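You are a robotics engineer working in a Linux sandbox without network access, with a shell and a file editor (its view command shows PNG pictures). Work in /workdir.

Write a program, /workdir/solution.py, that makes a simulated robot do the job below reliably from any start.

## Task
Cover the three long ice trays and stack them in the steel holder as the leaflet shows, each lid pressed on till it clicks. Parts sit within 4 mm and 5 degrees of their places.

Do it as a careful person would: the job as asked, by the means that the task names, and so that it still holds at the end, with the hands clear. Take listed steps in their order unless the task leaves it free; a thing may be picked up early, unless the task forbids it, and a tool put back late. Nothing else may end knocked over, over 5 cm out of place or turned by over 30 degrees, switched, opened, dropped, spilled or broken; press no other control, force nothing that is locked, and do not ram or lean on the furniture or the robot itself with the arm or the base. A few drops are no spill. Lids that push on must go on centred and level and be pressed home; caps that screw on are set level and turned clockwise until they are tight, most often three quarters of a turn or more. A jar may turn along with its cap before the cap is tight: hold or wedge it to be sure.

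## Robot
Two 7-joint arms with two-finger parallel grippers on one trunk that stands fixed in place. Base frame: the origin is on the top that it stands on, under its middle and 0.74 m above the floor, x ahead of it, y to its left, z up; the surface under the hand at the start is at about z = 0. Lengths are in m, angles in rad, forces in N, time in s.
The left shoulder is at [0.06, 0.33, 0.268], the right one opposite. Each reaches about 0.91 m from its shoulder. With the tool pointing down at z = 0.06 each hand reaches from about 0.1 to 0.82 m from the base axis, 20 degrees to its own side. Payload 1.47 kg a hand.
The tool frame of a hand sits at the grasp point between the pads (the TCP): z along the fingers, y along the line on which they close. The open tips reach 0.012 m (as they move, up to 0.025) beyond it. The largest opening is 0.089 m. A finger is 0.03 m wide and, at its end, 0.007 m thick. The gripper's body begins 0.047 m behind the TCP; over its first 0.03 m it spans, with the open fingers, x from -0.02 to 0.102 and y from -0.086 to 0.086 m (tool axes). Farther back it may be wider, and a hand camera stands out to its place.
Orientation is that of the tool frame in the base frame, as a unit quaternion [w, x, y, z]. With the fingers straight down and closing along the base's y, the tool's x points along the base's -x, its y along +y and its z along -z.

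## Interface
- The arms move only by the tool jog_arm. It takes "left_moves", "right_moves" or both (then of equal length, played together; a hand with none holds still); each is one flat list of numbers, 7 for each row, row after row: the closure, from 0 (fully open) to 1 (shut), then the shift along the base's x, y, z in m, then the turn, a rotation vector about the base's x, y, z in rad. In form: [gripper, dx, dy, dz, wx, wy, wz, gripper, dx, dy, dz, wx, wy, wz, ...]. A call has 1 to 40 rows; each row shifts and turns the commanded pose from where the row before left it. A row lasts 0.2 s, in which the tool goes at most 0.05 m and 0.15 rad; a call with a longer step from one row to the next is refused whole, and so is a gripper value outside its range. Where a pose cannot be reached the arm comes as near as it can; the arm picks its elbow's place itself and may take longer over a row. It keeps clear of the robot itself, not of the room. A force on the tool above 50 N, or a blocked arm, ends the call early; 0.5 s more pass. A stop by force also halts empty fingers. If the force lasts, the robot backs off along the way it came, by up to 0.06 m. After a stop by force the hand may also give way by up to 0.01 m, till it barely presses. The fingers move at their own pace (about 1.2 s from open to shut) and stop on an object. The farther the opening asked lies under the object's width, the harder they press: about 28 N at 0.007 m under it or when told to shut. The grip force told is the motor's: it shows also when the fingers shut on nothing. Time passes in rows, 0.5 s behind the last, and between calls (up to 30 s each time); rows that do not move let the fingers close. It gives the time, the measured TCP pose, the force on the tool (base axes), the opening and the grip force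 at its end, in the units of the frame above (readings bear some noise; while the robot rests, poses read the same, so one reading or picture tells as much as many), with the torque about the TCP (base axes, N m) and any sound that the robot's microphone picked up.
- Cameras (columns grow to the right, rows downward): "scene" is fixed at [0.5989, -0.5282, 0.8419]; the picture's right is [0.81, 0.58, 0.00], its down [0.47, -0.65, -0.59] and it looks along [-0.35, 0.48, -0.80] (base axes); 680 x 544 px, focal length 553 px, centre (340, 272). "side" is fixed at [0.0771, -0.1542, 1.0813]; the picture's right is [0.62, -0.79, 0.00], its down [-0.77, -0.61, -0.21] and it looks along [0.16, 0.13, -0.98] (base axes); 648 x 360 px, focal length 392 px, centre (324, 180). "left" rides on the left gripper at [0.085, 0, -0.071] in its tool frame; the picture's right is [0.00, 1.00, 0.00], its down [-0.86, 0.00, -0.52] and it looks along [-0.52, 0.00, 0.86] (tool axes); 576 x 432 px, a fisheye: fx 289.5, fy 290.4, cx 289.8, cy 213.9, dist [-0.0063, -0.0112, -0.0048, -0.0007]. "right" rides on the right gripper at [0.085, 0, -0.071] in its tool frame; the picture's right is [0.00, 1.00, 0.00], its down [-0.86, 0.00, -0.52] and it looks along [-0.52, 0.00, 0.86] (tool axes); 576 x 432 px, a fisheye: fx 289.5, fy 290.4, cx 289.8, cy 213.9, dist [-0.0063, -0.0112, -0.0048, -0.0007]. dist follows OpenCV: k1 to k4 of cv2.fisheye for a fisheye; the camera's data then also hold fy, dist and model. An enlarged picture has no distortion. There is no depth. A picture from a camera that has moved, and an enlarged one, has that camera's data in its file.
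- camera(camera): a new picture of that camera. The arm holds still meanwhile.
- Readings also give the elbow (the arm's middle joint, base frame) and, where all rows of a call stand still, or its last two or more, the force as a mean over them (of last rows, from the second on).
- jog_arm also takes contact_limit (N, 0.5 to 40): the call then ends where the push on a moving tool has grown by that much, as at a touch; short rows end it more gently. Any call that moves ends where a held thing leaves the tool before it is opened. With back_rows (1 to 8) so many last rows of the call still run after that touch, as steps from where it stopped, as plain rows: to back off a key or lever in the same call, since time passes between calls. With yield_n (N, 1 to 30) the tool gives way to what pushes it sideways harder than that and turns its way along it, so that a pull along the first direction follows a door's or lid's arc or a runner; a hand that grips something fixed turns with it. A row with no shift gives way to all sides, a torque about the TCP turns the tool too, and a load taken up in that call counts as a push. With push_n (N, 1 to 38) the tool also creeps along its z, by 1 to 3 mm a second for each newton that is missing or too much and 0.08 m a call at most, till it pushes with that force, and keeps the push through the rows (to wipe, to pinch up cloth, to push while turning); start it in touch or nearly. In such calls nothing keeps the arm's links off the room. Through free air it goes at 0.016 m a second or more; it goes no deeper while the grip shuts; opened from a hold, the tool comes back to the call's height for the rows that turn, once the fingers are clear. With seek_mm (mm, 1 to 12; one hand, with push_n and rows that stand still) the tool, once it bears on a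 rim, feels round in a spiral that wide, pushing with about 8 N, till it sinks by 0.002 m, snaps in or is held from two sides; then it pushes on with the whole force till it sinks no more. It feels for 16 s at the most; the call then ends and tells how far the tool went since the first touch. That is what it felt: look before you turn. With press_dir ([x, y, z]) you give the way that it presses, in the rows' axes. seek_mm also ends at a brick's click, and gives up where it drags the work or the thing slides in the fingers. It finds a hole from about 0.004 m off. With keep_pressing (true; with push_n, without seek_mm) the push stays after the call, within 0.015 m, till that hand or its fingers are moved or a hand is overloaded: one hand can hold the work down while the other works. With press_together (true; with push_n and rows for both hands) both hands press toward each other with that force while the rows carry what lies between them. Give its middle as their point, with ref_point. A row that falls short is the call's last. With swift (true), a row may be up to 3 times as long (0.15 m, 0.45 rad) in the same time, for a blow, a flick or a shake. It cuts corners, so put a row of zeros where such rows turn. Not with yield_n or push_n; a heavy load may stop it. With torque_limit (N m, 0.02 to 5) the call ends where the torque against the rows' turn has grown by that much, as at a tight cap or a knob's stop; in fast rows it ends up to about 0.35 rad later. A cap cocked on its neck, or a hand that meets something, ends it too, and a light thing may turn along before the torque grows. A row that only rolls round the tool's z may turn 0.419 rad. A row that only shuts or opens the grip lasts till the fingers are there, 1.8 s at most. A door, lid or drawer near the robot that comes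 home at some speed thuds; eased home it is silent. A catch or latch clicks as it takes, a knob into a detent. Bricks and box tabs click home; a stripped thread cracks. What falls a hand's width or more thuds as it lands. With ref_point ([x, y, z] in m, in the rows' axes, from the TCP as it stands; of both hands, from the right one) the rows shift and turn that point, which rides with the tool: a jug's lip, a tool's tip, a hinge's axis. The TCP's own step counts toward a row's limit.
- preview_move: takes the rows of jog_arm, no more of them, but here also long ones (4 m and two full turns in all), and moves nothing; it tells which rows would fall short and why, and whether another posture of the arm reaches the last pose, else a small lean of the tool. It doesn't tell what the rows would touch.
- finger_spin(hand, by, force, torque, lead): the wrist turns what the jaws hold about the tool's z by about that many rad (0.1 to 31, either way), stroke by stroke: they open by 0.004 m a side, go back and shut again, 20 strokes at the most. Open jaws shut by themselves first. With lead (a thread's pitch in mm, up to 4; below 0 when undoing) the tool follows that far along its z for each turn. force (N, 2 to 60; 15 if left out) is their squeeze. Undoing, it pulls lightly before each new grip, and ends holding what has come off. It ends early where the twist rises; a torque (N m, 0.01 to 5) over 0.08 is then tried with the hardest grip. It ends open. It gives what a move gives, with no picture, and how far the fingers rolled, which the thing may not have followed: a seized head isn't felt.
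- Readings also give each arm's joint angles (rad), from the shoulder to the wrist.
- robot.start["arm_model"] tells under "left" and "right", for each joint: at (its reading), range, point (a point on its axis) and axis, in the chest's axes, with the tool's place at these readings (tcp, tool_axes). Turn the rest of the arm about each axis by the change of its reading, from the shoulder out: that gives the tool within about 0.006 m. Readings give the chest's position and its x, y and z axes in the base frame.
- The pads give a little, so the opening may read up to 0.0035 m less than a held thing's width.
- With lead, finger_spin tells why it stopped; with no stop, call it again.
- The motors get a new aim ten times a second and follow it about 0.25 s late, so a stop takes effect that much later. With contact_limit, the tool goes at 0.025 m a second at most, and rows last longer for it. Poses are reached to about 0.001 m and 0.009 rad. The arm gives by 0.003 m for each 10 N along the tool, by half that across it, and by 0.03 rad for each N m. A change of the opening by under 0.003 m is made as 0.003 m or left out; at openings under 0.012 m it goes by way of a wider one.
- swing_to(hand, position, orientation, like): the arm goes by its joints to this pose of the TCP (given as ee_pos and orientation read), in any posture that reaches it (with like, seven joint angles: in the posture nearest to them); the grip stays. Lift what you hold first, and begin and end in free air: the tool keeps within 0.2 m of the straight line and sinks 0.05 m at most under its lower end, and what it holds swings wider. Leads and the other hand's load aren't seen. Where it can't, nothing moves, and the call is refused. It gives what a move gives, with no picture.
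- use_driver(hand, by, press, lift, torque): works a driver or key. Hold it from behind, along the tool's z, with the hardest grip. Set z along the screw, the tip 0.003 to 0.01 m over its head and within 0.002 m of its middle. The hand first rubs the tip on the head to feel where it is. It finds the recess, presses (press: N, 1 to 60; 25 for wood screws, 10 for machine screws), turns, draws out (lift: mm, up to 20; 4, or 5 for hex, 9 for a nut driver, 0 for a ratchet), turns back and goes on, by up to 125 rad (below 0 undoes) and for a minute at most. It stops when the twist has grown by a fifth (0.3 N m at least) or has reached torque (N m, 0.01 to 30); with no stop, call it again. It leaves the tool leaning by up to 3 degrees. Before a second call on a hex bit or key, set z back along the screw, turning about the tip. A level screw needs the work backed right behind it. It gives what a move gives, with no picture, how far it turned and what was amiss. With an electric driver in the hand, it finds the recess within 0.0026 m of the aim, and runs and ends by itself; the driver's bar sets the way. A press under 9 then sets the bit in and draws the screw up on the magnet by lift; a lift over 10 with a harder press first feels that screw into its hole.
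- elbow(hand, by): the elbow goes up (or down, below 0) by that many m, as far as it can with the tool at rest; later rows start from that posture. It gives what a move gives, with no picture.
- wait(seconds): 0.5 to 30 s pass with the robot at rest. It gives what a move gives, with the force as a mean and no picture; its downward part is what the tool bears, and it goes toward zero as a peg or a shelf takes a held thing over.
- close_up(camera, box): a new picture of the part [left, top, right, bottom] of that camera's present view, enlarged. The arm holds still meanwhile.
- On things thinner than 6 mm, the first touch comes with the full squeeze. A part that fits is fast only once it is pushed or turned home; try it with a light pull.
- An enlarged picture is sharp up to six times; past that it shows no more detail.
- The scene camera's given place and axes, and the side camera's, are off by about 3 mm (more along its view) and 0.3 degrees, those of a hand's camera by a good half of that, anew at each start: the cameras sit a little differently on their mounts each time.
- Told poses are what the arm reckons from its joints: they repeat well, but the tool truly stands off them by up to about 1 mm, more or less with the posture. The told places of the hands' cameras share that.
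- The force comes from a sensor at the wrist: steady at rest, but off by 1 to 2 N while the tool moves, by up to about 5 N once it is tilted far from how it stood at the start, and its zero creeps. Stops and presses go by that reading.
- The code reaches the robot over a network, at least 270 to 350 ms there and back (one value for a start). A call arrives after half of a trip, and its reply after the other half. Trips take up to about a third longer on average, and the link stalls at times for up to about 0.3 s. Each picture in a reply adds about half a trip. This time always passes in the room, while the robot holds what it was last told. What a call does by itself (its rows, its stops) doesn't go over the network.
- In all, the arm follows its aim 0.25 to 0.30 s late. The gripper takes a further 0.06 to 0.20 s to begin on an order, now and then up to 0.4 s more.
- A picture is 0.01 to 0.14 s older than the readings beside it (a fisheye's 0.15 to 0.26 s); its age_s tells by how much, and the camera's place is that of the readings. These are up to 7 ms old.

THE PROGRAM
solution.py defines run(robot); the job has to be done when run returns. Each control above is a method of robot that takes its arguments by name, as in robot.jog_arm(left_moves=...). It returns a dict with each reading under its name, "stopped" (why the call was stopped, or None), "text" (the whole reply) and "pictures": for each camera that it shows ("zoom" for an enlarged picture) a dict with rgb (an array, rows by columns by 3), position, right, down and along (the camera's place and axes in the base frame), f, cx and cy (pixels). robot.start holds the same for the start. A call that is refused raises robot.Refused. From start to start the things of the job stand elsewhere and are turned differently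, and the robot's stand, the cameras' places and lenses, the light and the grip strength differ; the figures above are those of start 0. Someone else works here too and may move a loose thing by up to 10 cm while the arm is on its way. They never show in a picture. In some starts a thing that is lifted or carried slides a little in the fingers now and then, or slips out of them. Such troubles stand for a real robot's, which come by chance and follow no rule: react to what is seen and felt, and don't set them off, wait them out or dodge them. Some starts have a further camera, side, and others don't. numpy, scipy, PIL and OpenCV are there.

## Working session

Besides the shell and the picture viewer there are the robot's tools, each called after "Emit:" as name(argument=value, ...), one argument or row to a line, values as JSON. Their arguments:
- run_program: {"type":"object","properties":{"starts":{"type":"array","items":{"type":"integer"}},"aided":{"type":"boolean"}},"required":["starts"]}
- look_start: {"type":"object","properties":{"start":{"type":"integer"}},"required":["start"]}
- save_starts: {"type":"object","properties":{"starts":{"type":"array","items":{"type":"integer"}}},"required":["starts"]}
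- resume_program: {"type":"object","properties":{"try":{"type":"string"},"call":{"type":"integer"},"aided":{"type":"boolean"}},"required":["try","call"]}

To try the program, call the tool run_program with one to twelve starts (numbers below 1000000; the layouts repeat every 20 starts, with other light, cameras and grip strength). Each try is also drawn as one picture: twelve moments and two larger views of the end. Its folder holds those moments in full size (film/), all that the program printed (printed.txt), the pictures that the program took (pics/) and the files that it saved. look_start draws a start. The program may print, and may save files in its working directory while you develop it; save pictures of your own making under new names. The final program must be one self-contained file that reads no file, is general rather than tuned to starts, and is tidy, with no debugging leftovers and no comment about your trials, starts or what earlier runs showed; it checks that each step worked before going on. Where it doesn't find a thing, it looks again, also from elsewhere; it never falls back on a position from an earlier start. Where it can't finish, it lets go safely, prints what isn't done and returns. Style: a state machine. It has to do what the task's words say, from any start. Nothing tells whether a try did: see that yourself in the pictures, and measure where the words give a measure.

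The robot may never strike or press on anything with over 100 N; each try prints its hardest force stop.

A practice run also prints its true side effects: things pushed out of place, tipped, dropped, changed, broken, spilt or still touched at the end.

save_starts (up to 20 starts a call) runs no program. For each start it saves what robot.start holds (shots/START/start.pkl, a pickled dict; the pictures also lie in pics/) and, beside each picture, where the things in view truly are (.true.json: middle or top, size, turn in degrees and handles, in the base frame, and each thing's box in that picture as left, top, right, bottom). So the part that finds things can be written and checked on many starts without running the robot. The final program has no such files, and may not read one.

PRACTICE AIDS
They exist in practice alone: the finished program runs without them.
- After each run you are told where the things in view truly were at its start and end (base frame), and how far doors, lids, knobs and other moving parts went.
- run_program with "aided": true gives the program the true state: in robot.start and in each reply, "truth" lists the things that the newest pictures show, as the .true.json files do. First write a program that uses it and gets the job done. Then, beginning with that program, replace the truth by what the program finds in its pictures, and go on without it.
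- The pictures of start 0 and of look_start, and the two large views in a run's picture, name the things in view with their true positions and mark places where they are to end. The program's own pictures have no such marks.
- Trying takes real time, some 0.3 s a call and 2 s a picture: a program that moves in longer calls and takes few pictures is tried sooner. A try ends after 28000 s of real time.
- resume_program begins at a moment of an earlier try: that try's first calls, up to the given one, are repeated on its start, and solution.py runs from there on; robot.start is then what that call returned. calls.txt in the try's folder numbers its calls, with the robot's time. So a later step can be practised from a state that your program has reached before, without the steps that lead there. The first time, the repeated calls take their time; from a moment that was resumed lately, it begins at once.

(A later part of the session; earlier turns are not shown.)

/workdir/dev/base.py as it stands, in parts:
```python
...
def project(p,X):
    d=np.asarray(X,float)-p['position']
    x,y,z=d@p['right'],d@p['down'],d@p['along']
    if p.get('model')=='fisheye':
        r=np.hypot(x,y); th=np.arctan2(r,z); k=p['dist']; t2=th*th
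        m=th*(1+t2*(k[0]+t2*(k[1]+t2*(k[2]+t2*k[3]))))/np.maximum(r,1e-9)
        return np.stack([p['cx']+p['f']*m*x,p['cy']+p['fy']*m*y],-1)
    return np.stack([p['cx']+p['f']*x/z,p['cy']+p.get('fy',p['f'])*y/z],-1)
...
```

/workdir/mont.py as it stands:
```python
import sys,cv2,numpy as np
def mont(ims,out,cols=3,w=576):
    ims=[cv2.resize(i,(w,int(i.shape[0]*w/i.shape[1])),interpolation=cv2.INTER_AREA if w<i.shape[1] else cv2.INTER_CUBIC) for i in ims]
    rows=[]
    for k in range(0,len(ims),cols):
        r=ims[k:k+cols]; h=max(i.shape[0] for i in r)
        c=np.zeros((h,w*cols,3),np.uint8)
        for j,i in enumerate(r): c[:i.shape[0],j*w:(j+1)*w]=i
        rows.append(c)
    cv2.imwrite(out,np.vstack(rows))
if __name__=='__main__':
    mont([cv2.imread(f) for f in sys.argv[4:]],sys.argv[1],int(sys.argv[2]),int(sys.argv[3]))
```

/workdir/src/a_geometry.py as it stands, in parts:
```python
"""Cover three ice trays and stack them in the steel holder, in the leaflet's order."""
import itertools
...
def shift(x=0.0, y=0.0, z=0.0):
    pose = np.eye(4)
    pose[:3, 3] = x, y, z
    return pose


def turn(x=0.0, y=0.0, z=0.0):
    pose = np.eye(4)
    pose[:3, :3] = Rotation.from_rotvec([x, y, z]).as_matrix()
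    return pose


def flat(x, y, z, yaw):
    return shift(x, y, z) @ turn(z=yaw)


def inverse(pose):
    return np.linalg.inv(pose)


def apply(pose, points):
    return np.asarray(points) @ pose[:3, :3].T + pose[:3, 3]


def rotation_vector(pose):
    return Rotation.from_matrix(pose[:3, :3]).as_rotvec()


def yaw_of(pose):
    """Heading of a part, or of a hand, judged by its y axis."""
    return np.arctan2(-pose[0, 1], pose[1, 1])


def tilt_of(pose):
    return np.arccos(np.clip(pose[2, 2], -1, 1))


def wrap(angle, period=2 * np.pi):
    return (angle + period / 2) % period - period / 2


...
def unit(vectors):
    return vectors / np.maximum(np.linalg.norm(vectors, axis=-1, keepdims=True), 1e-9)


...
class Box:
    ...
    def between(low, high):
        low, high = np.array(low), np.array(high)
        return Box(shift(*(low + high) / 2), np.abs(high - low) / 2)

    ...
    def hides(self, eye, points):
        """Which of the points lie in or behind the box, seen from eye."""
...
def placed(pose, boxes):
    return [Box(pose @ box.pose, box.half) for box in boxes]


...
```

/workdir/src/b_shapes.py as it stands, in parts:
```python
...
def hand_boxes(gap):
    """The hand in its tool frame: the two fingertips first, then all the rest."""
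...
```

```bash
cd /workdir; for d in runs/009*; do echo "== $d"; grep -E 'SLIP|STOP|short' $d/printed.txt | cut -c1-130; grep touch $d/printed.txt | awk '{printf "%s:%s ",$1,$3}'; echo; grep -A1 HEARD $d/printed.txt | grep -v -e '^--' -e 'HEARD press snap' | cut -c1-60 | tr '\n' ' '; echo; done
```

```text
== runs/009_start20
short up 0.0055668619187864135
short up 0.007014301684207802
black0:0.0003 milky0:0.0092 red1:0.0005 milky1:0.0057 teal2:0.0004 
  press 14 0.002 [-4.8, -5.4, 13.9] 0.0532 27.1   press 18 0.0 [-5.4, -4.7, 15.5] 0.0532 26.9 
== runs/009_start21
short up 0.006683635899807871
SLIPPED red1 [ 0.    -0.    -0.009] 0 0.046
short up 0.011684939116518252
short look 0.04683769648189842
black0:0.0001 milky0:0.0055 red1:-0.0 milky1:0.0023 
  press 14 -0.0006 [-3.8, -6.8, 13.9] 0.0531 27.8   press 22 0.0006 [-2.7, -8.5, 21.9] 0.0531 27.5 
== runs/009_start22
black0:0.0252 

== runs/009_start23
SLIPPED milky0 [-0.001  0.    -0.006] 2 0.0312
STOP insert stopped in row 32 (right hand): the held thing left the tool; the commanded pose is now the measured one
short up 0.014462839336247086
black0:0.0007 milky0:0.0098 red1:0.0001 
  press 26 0.0026 [-6.2, -6.3, 26.0] 0.0312 5.4 
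== runs/009_start24
short up 0.0075361544155105225
short up 0.005576287499758145
black0:0.0001 milky0:0.0026 red1:0.001 milky1:0.0046 teal2:0.0001 
  press 22 -0.0024 [-6.7, -7.8, 21.7] 0.0535 28.2   press 14 -0.0027 [-0.5, -4.0, 14.0] 0.0535 27.6 
== runs/009_start25
short up 0.006254433309976431
SLIPPED milky1 [-0.   -0.   -0.01] 5 0.0319
STOP insert stopped in row 19 (right hand): the held thing left the tool; the commanded pose is now the measured one
short up 0.011921512648242934
SLIPPED teal2 [-0.001  0.001 -0.005] 1 0.0459
short look 0.02613777457054462
black0:-0.0002 milky0:0.0029 red1:0.0005 milky1:0.0084 teal2:0.0024 
  press 14 0.0015 [-2.9, -5.6, 14.1] 0.0533 27.5   press 22 -0.0018 [-3.5, -5.6, 21.0] 0.0295 2.9 
== runs/009_start26
short up 0.008197486126775382
short up 0.005374663283400832
black0:-0.0 milky0:0.0088 red1:0.0059 milky1:0.0063 
  press 18 0.0005 [-5.3, -4.5, 18.5] 0.0531 27.8   press 14 -0.0001 [-3.3, -3.4, 12.6] 0.0531 27.6 
== runs/009_start27
short up 0.00944523352936407
black0:0.0001 milky0:0.0093 red1:0.0003 
  press 22 0.0019 [-6.1, -9.0, 21.9] 0.0532 28.2 
== runs/009_start28
STOP grip stopped in row 2 (right hand): the held thing left the tool; the commanded pose is now the measured one
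SLIPPED milky0 [ 0.001  0.    -0.004] 1 0.0313
short up 0.008653692102550245
short up 0.008962316367746026
black0:0.0003 milky0:0.0094 red1:0.0006 milky1:0.0074 teal2:0.0004 
  press 22 0.005 [-7.3, -5.9, 20.9] 0.0297 2.7   press 22 0.0003 [-7.8, -7.3, 21.5] 0.0531 28.5 
== runs/009_start29
STOP insert stopped in row 33 (right hand): the force on the tool passed its limit at 50 N (the readings are from after the stop);
short up 0.008001417676528193
black0:0.0005 milky0:0.009 red1:0.0005 
  press 18 0.0013 [-6.7, -6.8, 17.4] 0.0532 27.7 
```

```bash
cd /workdir; for s in 22 23 25 29; do echo == $s; grep -vE '^ *$' runs/009_start$s/printed.txt | sed -e 's/; the commanded.*//' -e 's/ng milky //' -e 's/ ice tray//'| { case $s in 22) head -8;; 23) sed -n '7,24p';; 25) sed -n '/milky1 gripped/,/teal2 gr/p';; 29) sed -n '7,19p';; esac; } ; done
```

```text
== 22
black0 gripped 0.0464 26.5 [0.3, 0.0, 0.5]
42.3 lift ('ack', (0.362, 0.247, 0.177), -94.0, 1) rel left [-0.005  0.     0.022] 0.0464
45.2 carry ('ack', (0.323, 0.058, 0.179), -142.0, 0) rel left [-0.005 -0.     0.022] 0.0464
47.8 over ('ack', (0.377, -0.015, 0.177), -142.0, 0) rel left [-0.004 -0.     0.022] 0.0464
59.1 insert ('ack', (0.376, -0.013, 0.028), -142.0, 0) rel left [-0.009  0.003  0.046] 0.0133
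black0 touch 0.0252 [2.5, -2.1, 3.4] [-0.08, -0.04, -0.04] 0.0133 3.7
skip milky0
skip red1
== 23
black0 touch 0.0007 [-0.3, -0.1, -2.2] [0.04, -0.03, 0.01] 0.0464 27.1
milky0 gripped 0.0312 5.7 [-1.7, -0.3, 3.6]
80.6 lift ('lid', (0.356, -0.246, 0.179), -87.0, 0) rel right [ 0.015 -0.     0.021] 0.0312
83.5 carry ('lid', (0.268, -0.033, 0.178), -41.0, 0) rel right [0.015 0.    0.022] 0.0312
86.8 over ('lid', (0.326, 0.035, 0.174), -41.0, 2) rel right [0.015 0.    0.026] 0.0312
SLIPPED milky0 [-0.001  0.    -0.006] 2 0.0312
96.7 insert ('lid', (0.328, 0.033, 0.048), -41.0, 0) rel right [ 0.013 -0.001  0.034] 0.0288
STOP insert stopped in row 32 (right hand): the held thing left the tool
milky0 touch 0.0098 [-1.0, -0.7, -0.3] [0.1, -0.14, -0.01] 0.0288 0.1
  press 5 0.0033 [-1.8, -1.5, 5.2] 0.038 2.5
  press 10 0.0039 [-1.4, -1.4, 8.2] 0.0292 0.4
  press 14 0.0036 [-3.0, -2.3, 13.8] 0.0296 1.1
  press 18 0.0036 [-4.4, -4.3, 19.9] 0.0304 3.2
  press 22 0.0034 [-4.9, -5.0, 21.8] 0.0304 4.6
HEARD press snap
  press 26 0.0026 [-6.2, -6.3, 26.0] 0.0312 5.4
short up 0.014462839336247086
red1 gripped 0.0468 26.0 [-3.6, 1.0, 2.4]
== 25
milky1 gripped 0.0319 6.0 [-0.9, -0.1, 1.7]
164.3 lift ('lid', (0.433, -0.271, 0.18), -101.0, 0) rel right [ 0.014 -0.     0.021] 0.0319
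168.0 carry ('lid', (0.194, 0.018, 0.17), -69.0, 5) rel right [ 0.014 -0.     0.03 ] 0.0319
171.4 over ('lid', (0.276, 0.051, 0.171), -69.0, 5) rel right [ 0.013 -0.     0.029] 0.0319
SLIPPED milky1 [-0.   -0.   -0.01] 5 0.0319
179.5 insert ('lid', (0.279, 0.051, 0.09), -69.0, 0) rel right [0.014 0.    0.037] 0.0301
STOP insert stopped in row 19 (right hand): the held thing left the tool
milky1 touch 0.0084 [0.4, 0.0, 0.6] [0.01, 0.07, 0.0] 0.0301 0.2
  press 5 0.0005 [-0.2, -0.6, 1.0] 0.0304 0.3
  press 10 -0.0 [-1.1, -4.1, 10.6] 0.0307 1.2
  press 14 -0.0003 [-1.8, -3.1, 11.8] 0.0291 0.8
  press 18 -0.0006 [-2.7, -3.9, 17.0] 0.0295 1.6
HEARD press snap
  press 22 -0.0018 [-3.5, -5.6, 21.0] 0.0295 2.9
short up 0.011921512648242934
teal2 gripped 0.0459 26.2 [0.2, 0.5, 0.2]
== 29
milky0 gripped 0.0316 4.9 [-1.1, -0.2, 2.5]
79.8 lift ('lid', (0.456, -0.324, 0.178), -92.0, 0) rel right [0.013 0.    0.022] 0.0313
83.0 carry ('lid', (0.351, -0.038, 0.179), -6.0, 1) rel right [0.013 0.001 0.021] 0.0313
85.6 over ('lid', (0.361, 0.051, 0.179), -6.0, 0) rel right [0.013 0.001 0.021] 0.0313
95.9 insert ('lid', (0.359, 0.052, 0.054), -6.0, 1) rel right [0.014 0.002 0.023] 0.0529
STOP insert stopped in row 33 (right hand): the force on the tool passed its limit at 50 N (the readings are from after the stop)
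milky0 touch 0.009 [-0.2, 0.0, -0.2] [0.0, -0.04, 0.01] 0.0529 28.1
97.7 press ('lid', (0.36, 0.052, 0.049), -6.0, 1) rel right [0.013 0.001 0.022] 0.0532
  press 5 0.0033 [-1.0, -0.3, -0.1] 0.0532 28.1
  press 10 0.0022 [-4.5, -4.1, 9.9] 0.0532 27.9
  press 14 0.0021 [-6.1, -5.6, 14.3] 0.0532 27.7
HEARD press snap
  press 18 0.0013 [-6.7, -6.8, 17.4] 0.0532 27.7
```

```bash
cd /workdir; cat > dev/ds.py <<'E'
import pickle,glob,sys,functools,time
sys.path.insert(0,'/workdir')
from mont import mont
@functools.lru_cache(4)
def data(d): return pickle.load(open(glob.glob(f'/workdir/runs/{d}/data.pkl')[-1],'rb'))
E
python3 - <<'E'
import sys; sys.path.insert(0,'dev')
from ds import *
L=[(20,'survey_right1'),(22,'survey_right0'),(24,'survey_left2'),(25,'survey_left1'),(21,'look_milky2'),(23,'look_milky1'),(24,'pre_milky0'),(27,'pre_milky2'),(24,'held_milky0'),(25,'holder_milky1'),(26,'held_black0'),(28,'holder_red1')]
mont([data(f'009_start{s}')[n]['rgb'][...,::-1] for s,n in L],'/tmp/m.png',4,450)
print([(n,data(f'009_start{s}')[n]['f']) for s,n in L])
E
```

```text
[('survey_right1', 414.4), ('survey_right0', 416.1), ('survey_left2', 416.2), ('survey_left1', 410.9), ('look_milky2', 479.7), ('look_milky1', 493.9), ('pre_milky0', 487.4), ('pre_milky2', 474.2), ('held_milky0', 344.0), ('holder_milky1', 217.0), ('held_black0', 346.7), ('holder_red1', 364.1)]
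```

View /tmp/m.png

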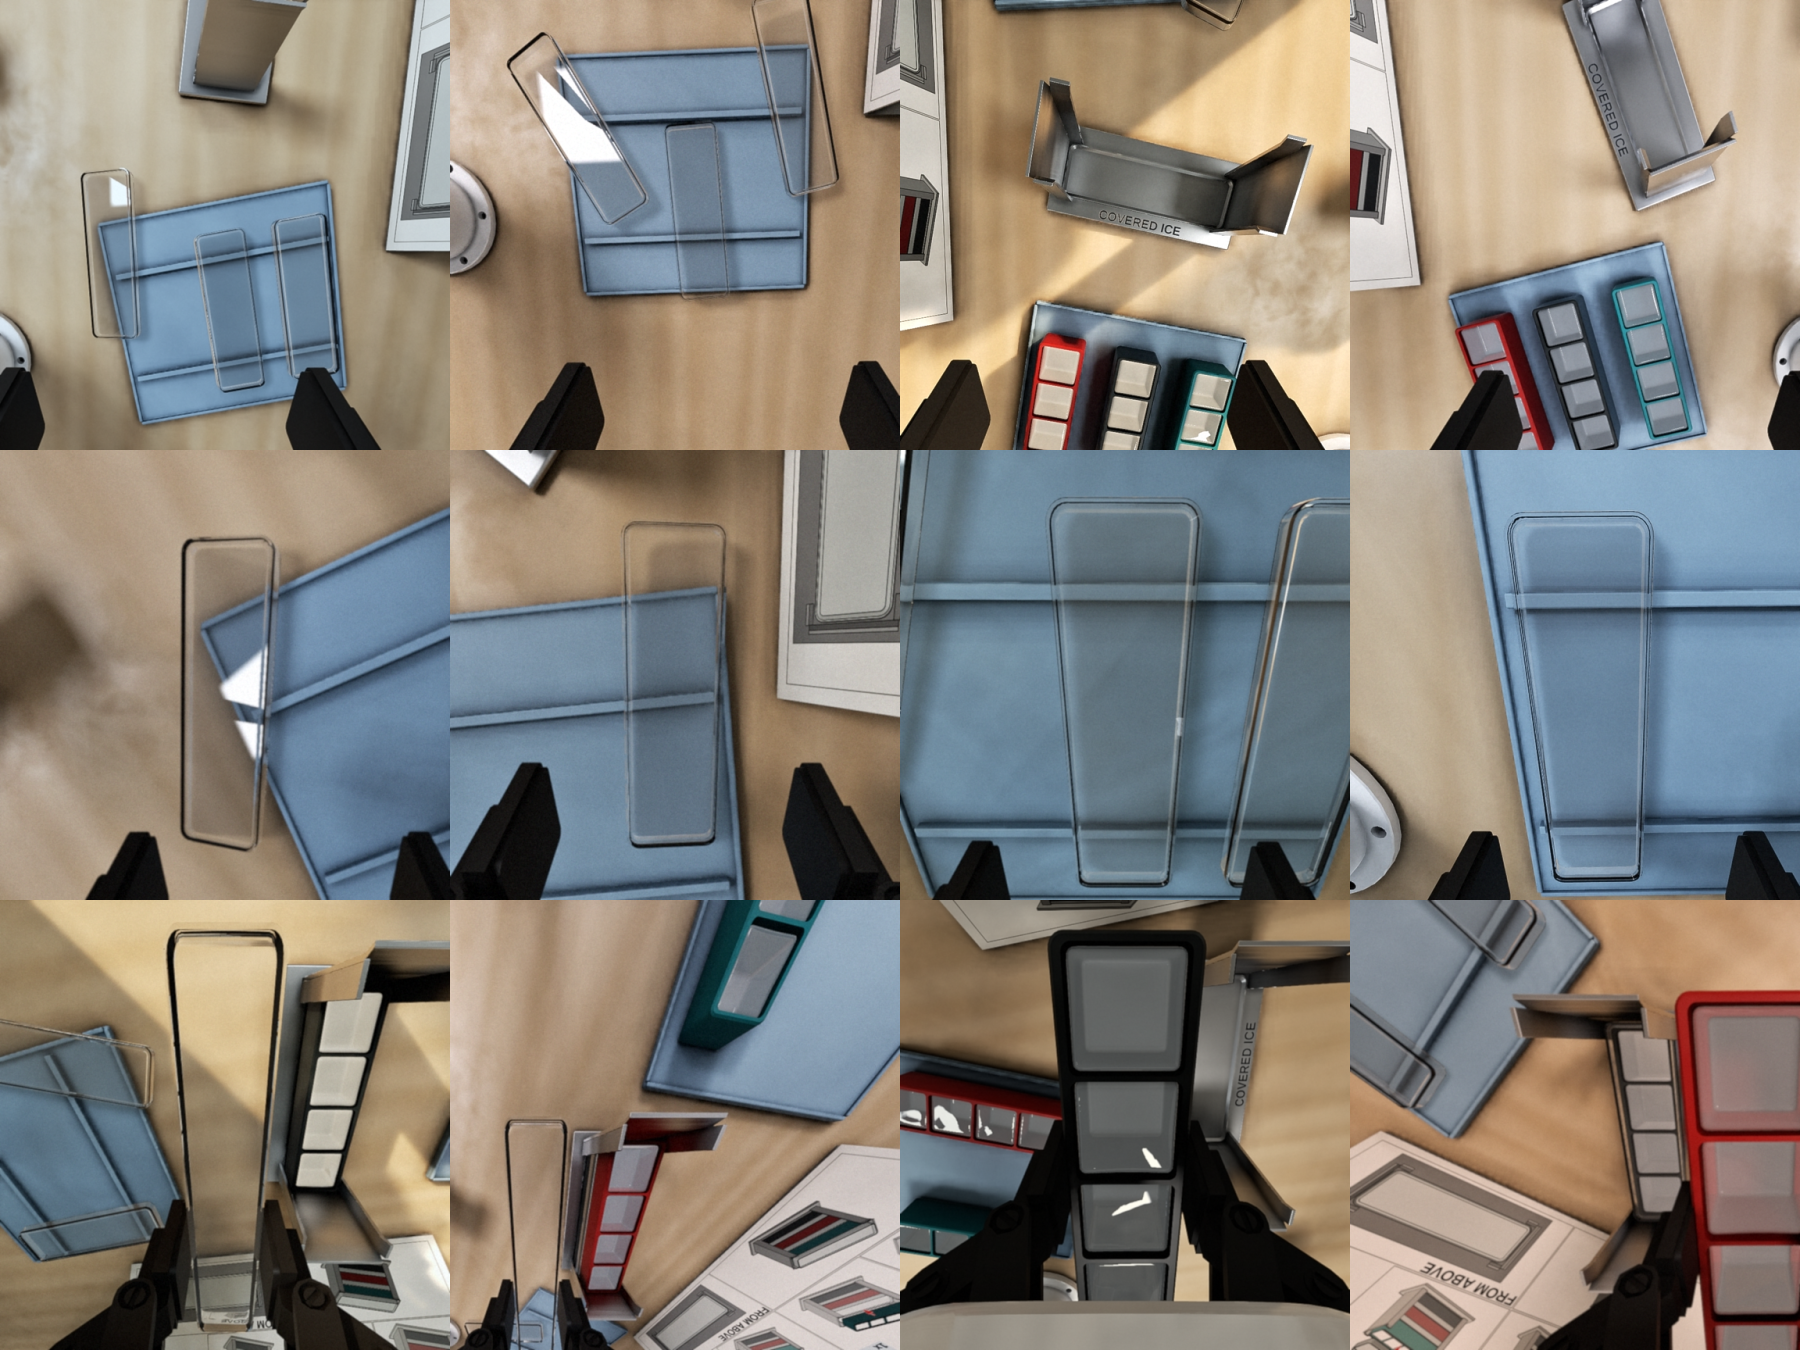

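```bash
cd /workdir; cat > /tmp/g.py <<'E'
import sys; sys.path.insert(0,'/workdir/dev')
from ds import *; from base import project
exec(open('src/a_geometry.py').read())
def tp(p,n): t=[t for t in p['truth'] if n in t['name']][0]; return flat(*t['centre'],np.radians(t['yaw']))
def rect(p,T,hx,hy,res,g):
    A,B=np.meshgrid(np.arange(-hx,hx,res),np.arange(-hy,hy,res))
    u=project(p,apply(T,np.stack([A,B,0*A],-1))).astype(np.float32)-0.5
    im=cv2.remap(p['rgb'],u[...,0],u[...,1],1); im=(255*(im/255.)**0.7).astype(np.uint8)
    for v in np.arange(-50,50)*g:
        x=int(round((v+hx)/res)); cv2.line(im,(x,0),(x,25),(0,160,0),1); cv2.putText(im,f'{v*1000:.0f}',(x+2,12),0,0.4,(255,0,0))
        y=int(round((v+hy)/res)); cv2.line(im,(0,y),(25,y),(0,160,0),1); cv2.putText(im,f'{v*1000:.0f}',(2,y-2),0,0.4,(255,0,0))
    return im[...,::-1]
p=data('009_start20')['pre_red1']
a=rect(p,tp(p,'red')@shift(z=0.02),0.1,0.035,0.2/1400,0.01)
q=pickle.load(open('runs/002_start0/tray1.pkl','rb'))
b=rect(q,tp(q,'red')@shift(y=-0.024)@turn(x=-np.pi/2),0.1,0.03,0.2/1400,0.01)
p=data('009_start22')['survey_right0']
c=rect(p,tp(p,'lid board')@shift(z=0.005),0.14,0.14,0.28/700,0.02)
q=pickle.load(open('runs/002_start0/leaf1.pkl','rb'))
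d=rect(q,tp(q,'leaflet')@turn(x=np.radians(55))@turn(x=np.pi),0.23,0.23,0.46/700,0.04)
cv2.imwrite('/tmp/m.png',np.vstack([a[:,:1400],b[:,:1400],np.hstack([c[:700,:700],d[:700,:700]])]))
E
python3 /tmp/g.py
```

```text
(no output)
```

View /tmp/m.png

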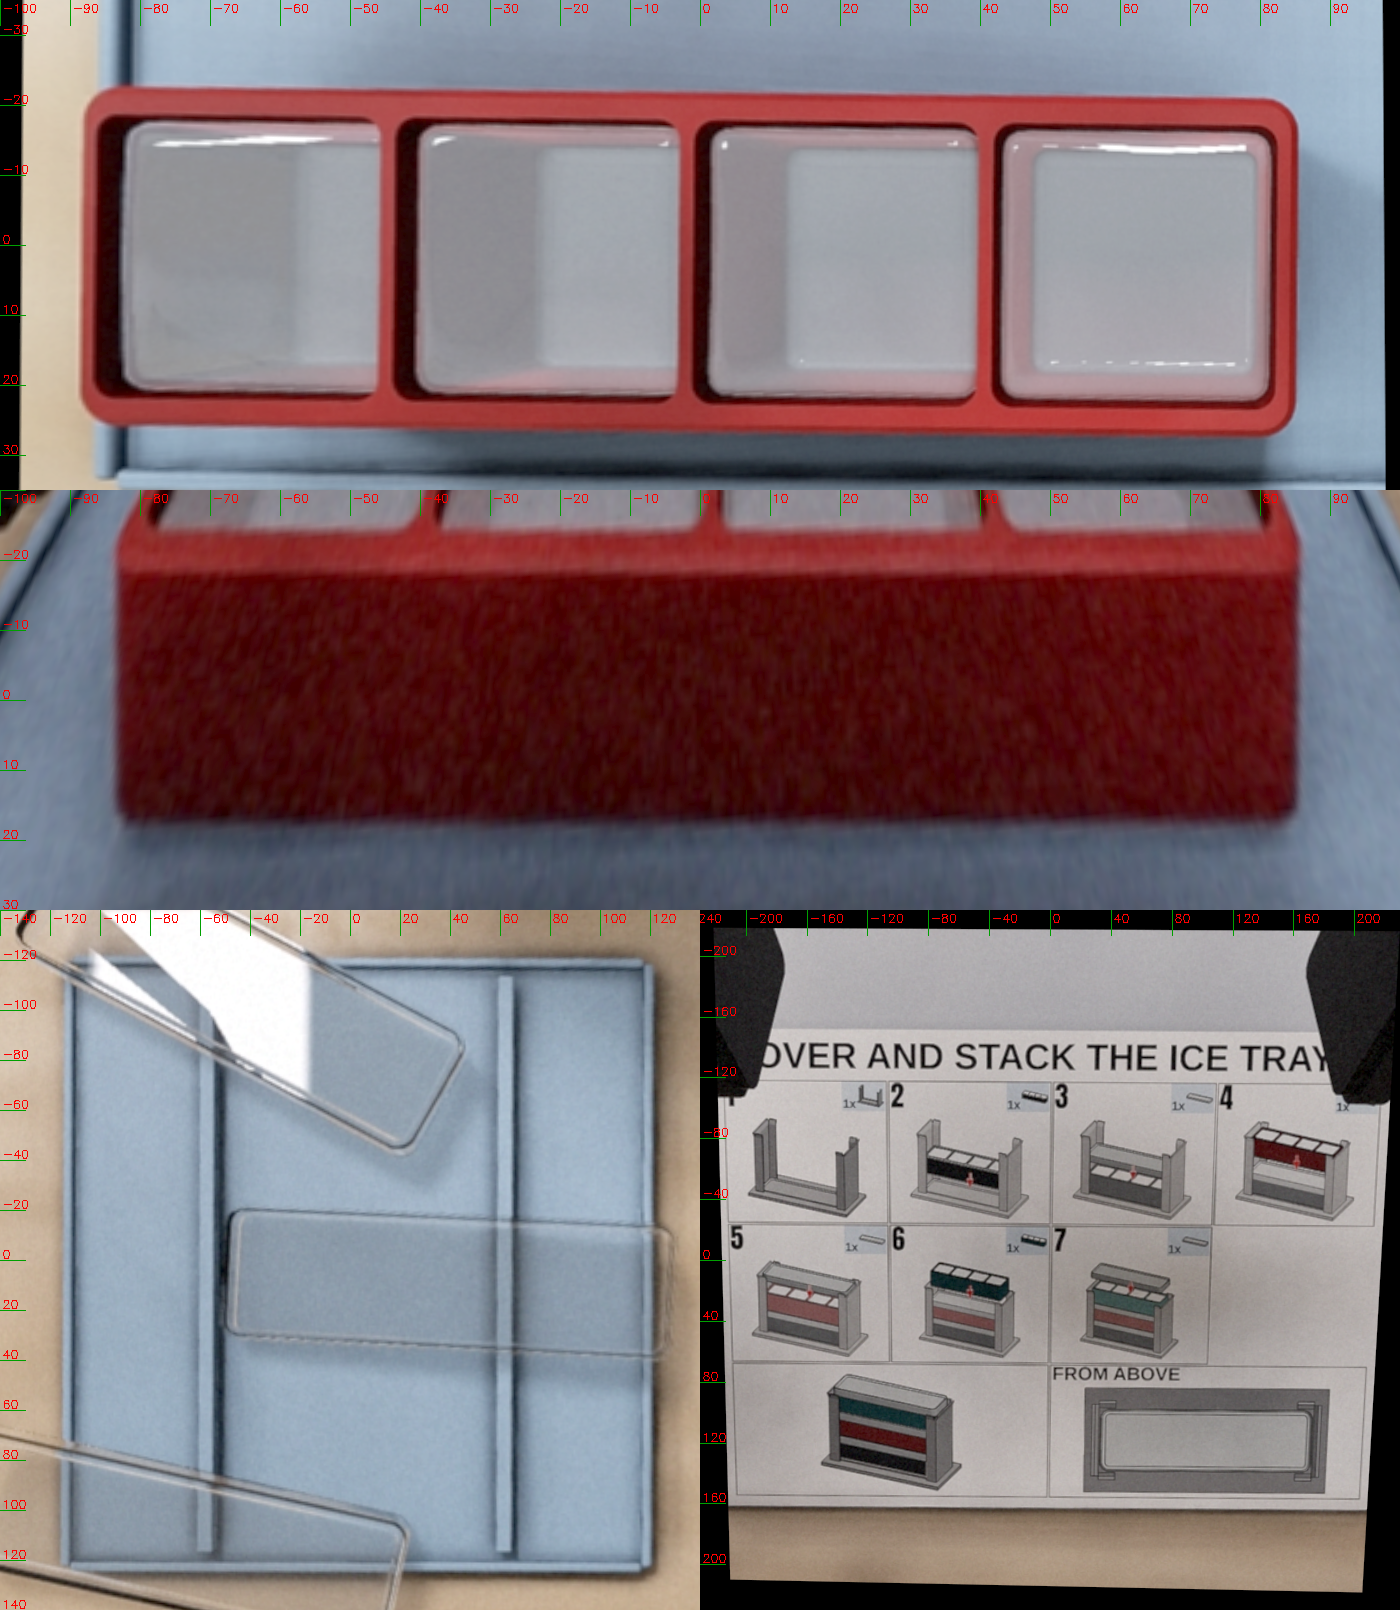

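```bash
cd /workdir; cat >> src/b_shapes.py <<'E'
# A short piece of an edge: its middle, half its run, the way out of the material, and which
# side of the thing it belongs to. It shows while the face with the normal `front` is turned
# to the camera and the face with the normal `back` is turned away.
EDGE = np.dtype([("middle", float, 3), ("run", float, 3), ("out", float, 3),
                 ("front", float, 3), ("back", float, 3), ("side", int)])
UP = np.array([0.0, 0.0, 1.0])
ANY = np.zeros(3)
SIDES = np.array([[1.0, 0, 0], [0, 1, 0], [-1, 0, 0], [0, -1, 0]])


def line(start, end, out, front=ANY, back=ANY, side=0, piece=0.016):
    start, end = np.array(start), np.array(end)
    count = max(1, round(np.linalg.norm(end - start) / piece))
    run = (end - start) / (2 * count)
    return [(start + (2 * i + 1) * run, run, out, front, back, side) for i in range(count)]


def block_edges(top, foot, rounding, middle_x=0.0, hollow=False, piece=0.016):
    """Outline of a block, or of a hollow, with top and foot as (half length, half width, z)."""
    edges = []
    for side, normal in enumerate(SIDES):
        along = np.cross(UP, normal)
        run = along * (np.abs(along) @ top - rounding)
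        high, low = ((normal + UP) * level + (middle_x, 0, 0) for level in (top, foot))
        out = -normal if hollow else normal
        wall = unit(np.cross(along, high - low)) * (-1 if hollow else 1)
        edges += line(high - run, high + run, out + UP, UP, wall, side, piece)
        edges += line(low - run, low + run, out, wall, -UP, side, piece)
    return edges


def across(strips):
    return ndimage.gaussian_filter1d(strips, 0.8, axis=1, order=1)


def saturate(strength, half):
    return strength ** 2 / (strength ** 2 + half ** 2)


def crests(strength):
    """Keep only the tops of the humps of each row."""
    return (strength / (ndimage.maximum_filter1d(strength, 5, axis=1) + 1e-6)) ** 2


def colour_step(strips, scale):
    """Edge likelihood along strips of log colour that run outward: any sharp change."""
    strength = np.linalg.norm(across(strips), axis=2)
    return saturate(strength, 0.05) * crests(strength)


def dark_step(strips, scale):
    """The same where the inside is darker in its weakest colour, as all the trays are."""
    strength = np.maximum(across(np.exp(strips.min(2) / 2)), 0)
    return saturate(strength, 0.35) * crests(strength)


def clear_rim(strips, scale):
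    """The same for a see-through wall: fine lines just inside it and none just outside."""
    slope = across(strips)
    slope -= ndimage.gaussian_filter1d(slope, 4, axis=1)
    busy = saturate(np.linalg.norm(slope, axis=2), 0.02)
    band = max(2, round(0.002 * scale))
    near = ndimage.uniform_filter1d(busy, 2 * (band // 2) + 1, axis=1)
    inside = ndimage.shift(near, (0, band // 2), order=0)
    outside = ndimage.shift(near, (0, -(band // 2) - 3), order=0, cval=1.0)
    return np.sqrt(ndimage.maximum_filter1d(busy, 2, axis=1) * np.abs(inside)) * (1 - 0.8 * outside)


@dataclass(eq=False)
class Shape:
    edges: np.ndarray
    boxes: list
    likelihood: object

    @property
    def half(self):
        return self.boxes[0].half


def tray_shape():
    edges = block_edges((0.086, 0.024, 0.02), (0.086, 0.024, -0.0175), 0.007)
    for x in (-0.063, -0.021, 0.021, 0.063):
        edges += block_edges((0.0198, 0.0205, 0.02), (0.0192, 0.0192, 0.0175), 0.005, x, True)
    return Shape(np.array(edges, EDGE), [Box(shift(), np.array([0.086, 0.024, 0.02]))], dark_step)


def lid_shape(width=0.053):
    """A lid is soft: between the fingers it is as narrow as their gap."""
    half = np.array([0.0885, width / 2, 0.0065])
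    edges = block_edges(half - (0, 0, 0.0015), half * (1, 1, -1), 0.007, piece=0.013)
    return Shape(np.array(edges, EDGE), [Box(shift(), half)], clear_rim)


def holder_shape():
    edges = block_edges((0.102, 0.045, 0.008), (0.102, 0.045, 0.0), 0.002)
    boxes = [Box.between((-0.102, -0.045, 0), (0.102, 0.045, 0.008))]
    for end in (1, -1):
        ahead = np.array([end, 0, 0])
        boxes += [Box.between((end * 0.09, -0.0305, 0), (end * 0.0925, 0.0305, 0.13)),
                  Box.between((end * 0.0925, -0.0305, 0.126), (end * 0.096, 0.0305, 0.13))]
        edges += line((end * 0.096, -0.029, 0.129), (end * 0.096, 0.029, 0.129), ahead, side=5 + end)
        for flank in (1, -1):
            mirror, aside = np.array([end, flank, 1]), np.array([0, flank, 0])
            boxes += [Box.between(mirror * (0.076, 0.028, 0), mirror * (0.09, 0.0305, 0.13)),
                      Box.between(mirror * (0.076, 0.0305, 0.126), mirror * (0.09, 0.034, 0.13))]
            edges += line(mirror * (0.077, 0.034, 0.129), mirror * (0.089, 0.034, 0.129), aside,
                          side=5 + end, piece=0.006)
            for x, y, first, second in ((0.076, 0.028, -ahead, -aside), (0.076, 0.0305, -ahead, aside),
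                                        (0.0925, 0.0305, ahead, aside)):
                for front, back in ((first, second), (second, first)):
                    edges += line(mirror * (x, y, 0.02), mirror * (x, y, 0.12), first + second,
                                  front, back, 5 + end, 0.025)
    return Shape(np.array(edges, EDGE), boxes, colour_step)


def board_shape(rails):
    edges = block_edges((0.12, 0.125, 0.01), (0.12, 0.125, 0.0), 0.003, piece=0.03)
    boxes = [Box.between((-0.12, -0.125, 0), (0.12, 0.125, 0.008))]
    for side in (1, -1):
        boxes += [Box.between((side * 0.114, -0.125, 0), (side * 0.12, 0.125, 0.011)),
                  Box.between((-0.12, side * 0.119, 0), (0.12, side * 0.125, 0.011))]
        if rails:
            boxes.append(Box.between((side * 0.057, -0.116, 0), (side * 0.063, 0.116, 0.015)))
            for x in (0.057, 0.063):
                edges += line((side * x, -0.11, 0.015), (side * x, 0.11, 0.015), SIDES[0], side=4, piece=0.03)
    return Shape(np.array(edges, EDGE), boxes, colour_step)


def leaflet_shape():
    """The leaning sheet; its frame is at the middle of its foot, x away from the robot."""
    sheet = shift(z=0.003) @ turn(y=-0.95)
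    edges = line(*apply(sheet, [(0, -0.21, 0), (0, 0.21, 0)]), SIDES[2], piece=0.03)
    for side in (1, -1):
        edges += line(*apply(sheet, [(0, side * 0.21, 0), (0.12, side * 0.21, 0)]), SIDES[1], side=2 + side)
    boxes = placed(sheet, [Box.between((0, -0.21, -0.01), (0.325, 0.21, 0))])
    boxes.append(Box.between((0, -0.21, 0), (0.2, 0.21, 0.004)))
    return Shape(np.array(edges, EDGE), boxes, colour_step)


TRAY, LID, HOLDER, LEAFLET = tray_shape(), lid_shape(), holder_shape(), leaflet_shape()
TRAY_BOARD, LID_BOARD = board_shape(rails=False), board_shape(rails=True)


E
cat > src/c_vision.py <<'E'
# ------------------------------------------------------------------ vision


@dataclass(eq=False)
class Thing:
    shape: Shape
    pose: np.ndarray
    score: float = 0.0

    def boxes(self):
        return placed(self.pose, self.shape.boxes)


class View:
    """An enlarged picture. `mount` is its camera's correction, shared by all its views."""

    def __init__(self, picture, mount, in_the_way):
        self.rgb = picture["rgb"]
        self.log = np.log(self.rgb.astype(np.float32) + 12)
        self.focal = picture["f"]
        self.centre = np.array([picture["cx"], picture["cy"]]) - 0.5
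        self.told = shift(*picture["position"])
        self.told[:3, :3] = np.transpose([picture["right"], picture["down"], picture["along"]])
        self.mount = mount
        self.in_the_way = in_the_way

    @property
    def pose(self):
        return self.told @ self.mount

    def project(self, points):
        local = apply(inverse(self.pose), points)
        return self.centre + self.focal * local[..., :2] / np.maximum(local[..., 2:], 1e-3)

    def shows(self, points, boxes=()):
        pixels = self.project(points)
        shown = ((pixels > 5) & (pixels < np.array(self.rgb.shape[1::-1]) - 6)).all(-1)
        eye = self.pose[:3, 3]
        for box in (*self.in_the_way, *boxes):
            shown[shown] = ~box.hides(eye, points[shown])
        return shown

    def sample(self, pixels):
        return cv2.remap(self.log, pixels.astype(np.float32), None, cv2.INTER_LINEAR,
                         borderMode=cv2.BORDER_REPLICATE)


class Probes:
    """For each piece of edge in view, how likely the edge is at each offset across it."""

    def __init__(self, shape, pose, views, reach, boxes=()):
        self.offsets = np.linspace(-reach, reach, 81)
        own = [Box(pose @ box.pose, box.half - 0.0008) for box in shape.boxes if len(shape.boxes) > 1]
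        found = [self._probe(shape, pose, view, [*own, *boxes]) for view in views]
        self.view_index = np.repeat(np.arange(len(views)), [len(each[0]) for each in found])
        self.points, self.normals, self.sides, self.profiles = map(np.concatenate, zip(*found))

    def _probe(self, shape, pose, view, boxes):
        eye = view.pose[:3, 3]
        to_eye = unit(apply(inverse(pose), eye) - shape.edges["middle"])
        facing = {name: (shape.edges[name] * to_eye).sum(1) for name in ("front", "back", "run")}
        edges = shape.edges[(facing["front"] >= 0) & (facing["back"] <= 0)
                            & (np.abs(facing["run"]) < 0.97 * np.linalg.norm(shape.edges["run"], axis=1))]
        for end in (1, -1):
            edges = edges[view.shows(apply(pose, edges["middle"] + end * edges["run"]), boxes)]
        points = apply(pose, edges["middle"])
        runs, outs = edges["run"] @ pose[:3, :3].T, edges["out"] @ pose[:3, :3].T
        normals = unit(np.cross(runs, points - eye))
        normals *= np.where((normals * outs).sum(1) < 0, -1, 1)[:, None]
        if not len(edges):
            return points, normals, edges["side"], np.zeros((0, len(self.offsets)))
        pixels = view.project(points)
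        along = view.project(points + runs) - pixels
        outward = unit(along[:, ::-1] * (1, -1))
        scales = ((view.project(points + 1e-4 * normals) - pixels) * outward).sum(1) / 1e-4
        outward, scales = outward * np.sign(scales)[:, None], np.abs(scales)
        count = int(self.offsets[-1] * scales.max()) + 20
        steps = np.arange(-count, count + 1)
        strip = pixels[:, None] + steps[:, None] * outward[:, None]
        strips = np.mean([view.sample(strip + t * along[:, None]) for t in np.linspace(-0.8, 0.8, 11)], axis=0)
        likely = shape.likelihood(strips, np.median(scales))
        profiles = [np.interp(self.offsets * scale, steps, row) for scale, row in zip(scales, likely)]
        return points, normals, edges["side"], np.array(profiles)

    def slopes(self, frame):
        """How each offset changes with a small shift and turn in that frame."""
        normals = self.normals @ frame[:3, :3]
        return np.hstack([normals, np.cross(apply(inverse(frame), self.points), normals)])

    def support(self, offsets, slack):
        """The likelihood of each piece near the given offsets."""
        step = self.offsets[1] - self.offsets[0]
        near = np.arange(-int(2 * slack / step) - 1, int(2 * slack / step) + 2) * step
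        widened = ndimage.grey_dilation(np.log(self.profiles + 1e-3), structure=[-0.5 * (near / slack) ** 2])
        widened = np.pad(np.exp(widened), ((0, 0), (1, 1)))
        index = np.clip((offsets - self.offsets[0]) / step + 1.5, 0, len(self.offsets) + 1).astype(int)
        return widened[np.arange(len(widened)), index]

    def best_move(self, slopes, expected, spread):
        """Search widely for the move that puts most pieces on edges."""
        random = np.random.default_rng(0)
        mean, covariance = expected / spread, np.eye(len(spread))
        for slack in np.geomspace(0.2, 0.06, 6) * self.offsets[-1]:
            tries = random.multivariate_normal(mean, covariance, 500)
            worth = self.support((tries * spread) @ slopes.T, slack).mean(1)
            worth -= 0.002 * ((tries - expected / spread) ** 2).sum(1)
            best = tries[np.argsort(-worth)[:30]]
            mean, covariance = best.mean(0), 1.3 * np.cov(best.T)
        return best[:5].mean(0) * spread

    def settle(self, slopes, move, expected, spread, slacks):
        """Least squares onto the nearest likely edges, from `move` on."""
        for slack in slacks:
            pull = self.profiles ** 2 * np.exp(-0.5 * ((self.offsets - (slopes @ move)[:, None]) / slack) ** 2)
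            targets = pull @ self.offsets / (pull.sum(1) + 1e-12)
            weighted = slopes.T * pull.max(1) / 0.0007 ** 2
            move = np.linalg.solve(weighted @ slopes + np.diag(spread ** -2.0),
                                   weighted @ targets + expected / spread ** 2)
        return move

    def score(self, slack=0.001):
        """From 0 to 1: how well the edges show, the weakest side counting for half."""
        support = self.support(np.zeros(len(self.sides)), slack)
        sides = [support[self.sides == side].mean() for side in np.unique(self.sides)]
        return (support.mean() + min(sides)) / 2 if len(sides) > 2 else support.mean() / 2


def moved(move):
    return shift(*move[:3]) @ turn(*move[3:])


def move_between(a, b):
    relative = inverse(a) @ b
    return np.concatenate([relative[:3, 3], rotation_vector(relative)])


def fit(shape, guess, views, spread, reach, boxes=()):
    """Fit a shape's edges to the views; spread is the guess's doubt in its six freedoms."""
    pose, spread = guess, np.maximum(spread, 1e-6)
    for span, wide in ((reach, True), (min(reach, 0.006), True), (0.003, False)):
        probes = Probes(shape, pose, views, span, boxes)
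        if len(probes.sides) < 8:
            return Thing(shape, pose)
        slopes, expected = probes.slopes(pose), move_between(pose, guess)
        move = probes.best_move(slopes, np.zeros(6), spread * span / reach) if wide else np.zeros(6)
        slacks = np.geomspace(0.001, 0.0006, 8)
        pose = pose @ moved(probes.settle(slopes, move, expected, spread, slacks))
    probes = Probes(shape, pose, views, 0.003, boxes)
    return Thing(shape, pose, probes.score() if len(probes.sides) >= 8 else 0.0)


class EdgeMap:
    """The lines that the views show in a level plane, on a grid over an area of the table."""
    CELL = 0.003

    def __init__(self, views, area, z, contrast):
        (x0, y0), (x1, y1) = area
        rows, columns = round((x1 - x0) / self.CELL), round((y1 - y0) / self.CELL)
        cells = np.indices((rows, columns, 1)).transpose(1, 2, 3, 0)[:, :, 0]
        self.points = cells * self.CELL + (x0, y0, z)
        self.contrast, self.layers = contrast, []
        for view in views:
            pixels = cv2.resize(view.project(self.points), None, fx=3, fy=3)
            plane = cv2.GaussianBlur(view.sample(pixels), None, 0.6)
            plane -= cv2.GaussianBlur(plane, None, 4)
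            gx, gy = np.gradient(plane, axis=(0, 1))
            tensor = np.dstack([(gx * gx - gy * gy).sum(2), (2 * gx * gy).sum(2), (gx * gx + gy * gy).sum(2)])
            tensor = cv2.GaussianBlur(tensor, None, 2)[1::3, 1::3]
            self.layers.append((tensor[..., :2] / (tensor[..., 2:] + contrast ** 2), view.shows(self.points)))
        self.seen = sum(shown.astype(np.float32) for _, shown in self.layers)

    def lines(self, heading):
        double = -np.array([np.cos(2 * heading), np.sin(2 * heading)], np.float32)
        total = sum(np.maximum(tensor @ double, 0) ** 3 * shown for tensor, shown in self.layers)
        return total / np.maximum(self.seen, 1)


def search(views, area, outline, count, contrast, yaws=np.arange(0, np.pi, np.pi / 60)):
    """The likeliest level poses (at z = 0) of an outline of level edges within an area."""
    heights = outline["middle"][:, 2].round(3)
    maps = {z: EdgeMap(views, area, z, contrast) for z in set(heights)}
    points = maps[heights[0]].points
    size = points.shape[1::-1]
    worth = []
    for yaw in yaws:
        lines = {(z, quarter): maps[z].lines(yaw + quarter * np.pi / 2) for z in maps for quarter in (0, 1)}
        sides = {}
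        for edge, z, cell in zip(outline, heights, apply(turn(z=yaw), outline["middle"]) / EdgeMap.CELL):
            layer = lines[z, int(abs(edge["run"][1]) > abs(edge["run"][0]))]
            slide = np.array([[1, 0, -cell[1]], [0, 1, -cell[0]]])
            sides.setdefault(edge["side"], []).append(cv2.warpAffine(layer, slide, size, flags=cv2.INTER_NEAREST))
        worth.append(np.mean([np.sqrt(np.mean(side, axis=0)) for side in sides.values()], axis=0))
    worth = np.array(worth)
    peaks = np.argwhere((worth == ndimage.maximum_filter(worth, 7, mode="wrap")) & (worth > 0.15))
    peaks = peaks[np.argsort(-worth[tuple(peaks.T)])[:count]]
    return [flat(*points[row, column, :2], 0, yaws[k]) for k, row, column in peaks]


def level_outline(half_x, half_y, z, rounding=0.005, middle_x=0.0):
    edges = np.array(block_edges((half_x, half_y, z), (half_x, half_y, z - 1), rounding, middle_x), EDGE)
    return edges[edges["middle"][:, 2] > z - 0.5]


E
cat >> dev/ds.py <<'E'
for f in ('a_geometry','b_shapes','c_vision'): exec(open(f'/workdir/src/{f}.py').read())
np.set_printoptions(suppress=True,linewidth=200,precision=2)
def tpose(t): return flat(*t['centre'],np.radians(t['yaw']))
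def things(p,n): return [t for t in p['truth'] if n in t['name']]
def mkview(p,mount=None): return View(p,np.eye(4) if mount is None else mount,[Box(b.pose,b.half+0.001) for b in placed(p['tool'],hand_boxes(p['gap'])[:-1])])
def draw(v,ths,boxes=(),k=1):
    im=cv2.resize(v.rgb[...,::-1],None,fx=k,fy=k,interpolation=cv2.INTER_CUBIC).copy()
    for t in ths:
        P=Probes(t.shape,t.pose,[v],0.003,boxes)
        if not len(P.sides): continue
        s=P.support(np.zeros(len(P.sides)),0.001)
        for u,q in zip(v.project(P.points),s): cv2.circle(im,tuple((((u+0.5)*k-0.5)*16).astype(int)),24,(0,255,0) if q>0.4 else (255,0,255),-1,cv2.LINE_AA,4)
        cv2.putText(im,f'{t.score:.2f}',tuple((v.project(t.pose[:3,3])*k).astype(int)),0,0.5,(0,255,255),1)
    return im
def err(P,t):
    T=tpose(t); d=apply(inverse(T),P[:3,3])*1000
    return np.array([*d,np.degrees(wrap(np.arctan2(P[1,0],P[0,0])-yaw_of(T),np.pi)),np.degrees(tilt_of(P))-t['tilt']])
E
cat > /tmp/g.py <<'E'
import sys; sys.path.insert(0,'/workdir/dev')
from ds import *
ims=[]
top=HOLDER.edges[HOLDER.edges['middle'][:,2]>0.125]
out=np.concatenate([level_outline(0.102,0.045,0.006),top])
for s in range(20,30):
    D=data(f'009_start{s}'); V=[mkview(p) for n,p in D.items() if n.startswith('survey')]
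    t0=time.time()
    C=search(V,((0.05,-0.35),(0.6,0.35)),out,5,0.03); t1=time.time()
    F=sorted([fit(HOLDER,c,V,np.array([.005,.005,0,0,0,.04]),0.012) for c in C],key=lambda t:-t.score)
    t=things(D['survey_left2'],'holder')[0]
    print(s,err(C[0]@shift(z=.065),t),err(F[0].pose@shift(z=.065),t),np.array([f.score for f in F]),round(t1-t0,1),round(time.time()-t1,1))
    if s in(20,24,28): ims+=[draw(V[2],F[:1])]
mont(ims,'/tmp/m.png',3,576)
E
python3 /tmp/g.py
```

```text
20 [ 0.42 -3.98  0.   -0.    0.  ] [-0.35 -2.63 -0.    0.38  0.  ] [0.74 0.27 0.24 0.23 0.16] 1.6 0.4
21 [ 1.99  0.17  0.   -1.    0.  ] [ 2.01  0.97 -0.    0.41  0.  ] [0.72 0.33 0.31 0.29 0.23] 1.6 0.4
22 [-1.85 -2.36  0.    1.    0.  ] [-2.68 -2.32 -0.    0.34  0.  ] [0.65 0.36 0.35 0.34 0.22] 1.7 0.3
23 [ 3.48 -0.95  0.    2.    0.  ] [ 4.11 -1.03 -0.    0.59  0.  ] [0.58 0.31 0.31 0.23 0.23] 1.6 0.3
24 [-2.93 -0.62  0.   -0.    0.  ] [-1.43 -0.26 -0.   -0.3   0.  ] [0.64 0.38 0.37 0.36 0.34] 1.6 0.4
25 [-1.87  0.72  0.   -0.    0.  ] [-0.92  2.11  0.   -0.51  0.  ] [0.61 0.35 0.27 0.26 0.22] 1.6 0.3
26 [-1.33 -3.35  0.    0.    0.  ] [ 2.04 -2.11 -0.    0.14  0.  ] [0.6  0.4  0.32 0.27 0.21] 1.7 0.4
27 [-0.74  0.67  0.    0.    0.  ] [-1.33  1.91  0.    0.4   0.  ] [0.59 0.28 0.27 0.21 0.21] 1.6 0.4
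28 [-0.5  -0.87  0.    0.    0.  ] [-1.31 -0.09  0.   -0.06  0.  ] [0.43 0.4  0.37 0.33 0.28] 1.7 0.4
29 [-2.51  4.76 -0.    0.    0.  ] [-2.79  3.85 -0.    0.38  0.  ] [0.64 0.34 0.33 0.21 0.16] 1.7 0.4
```

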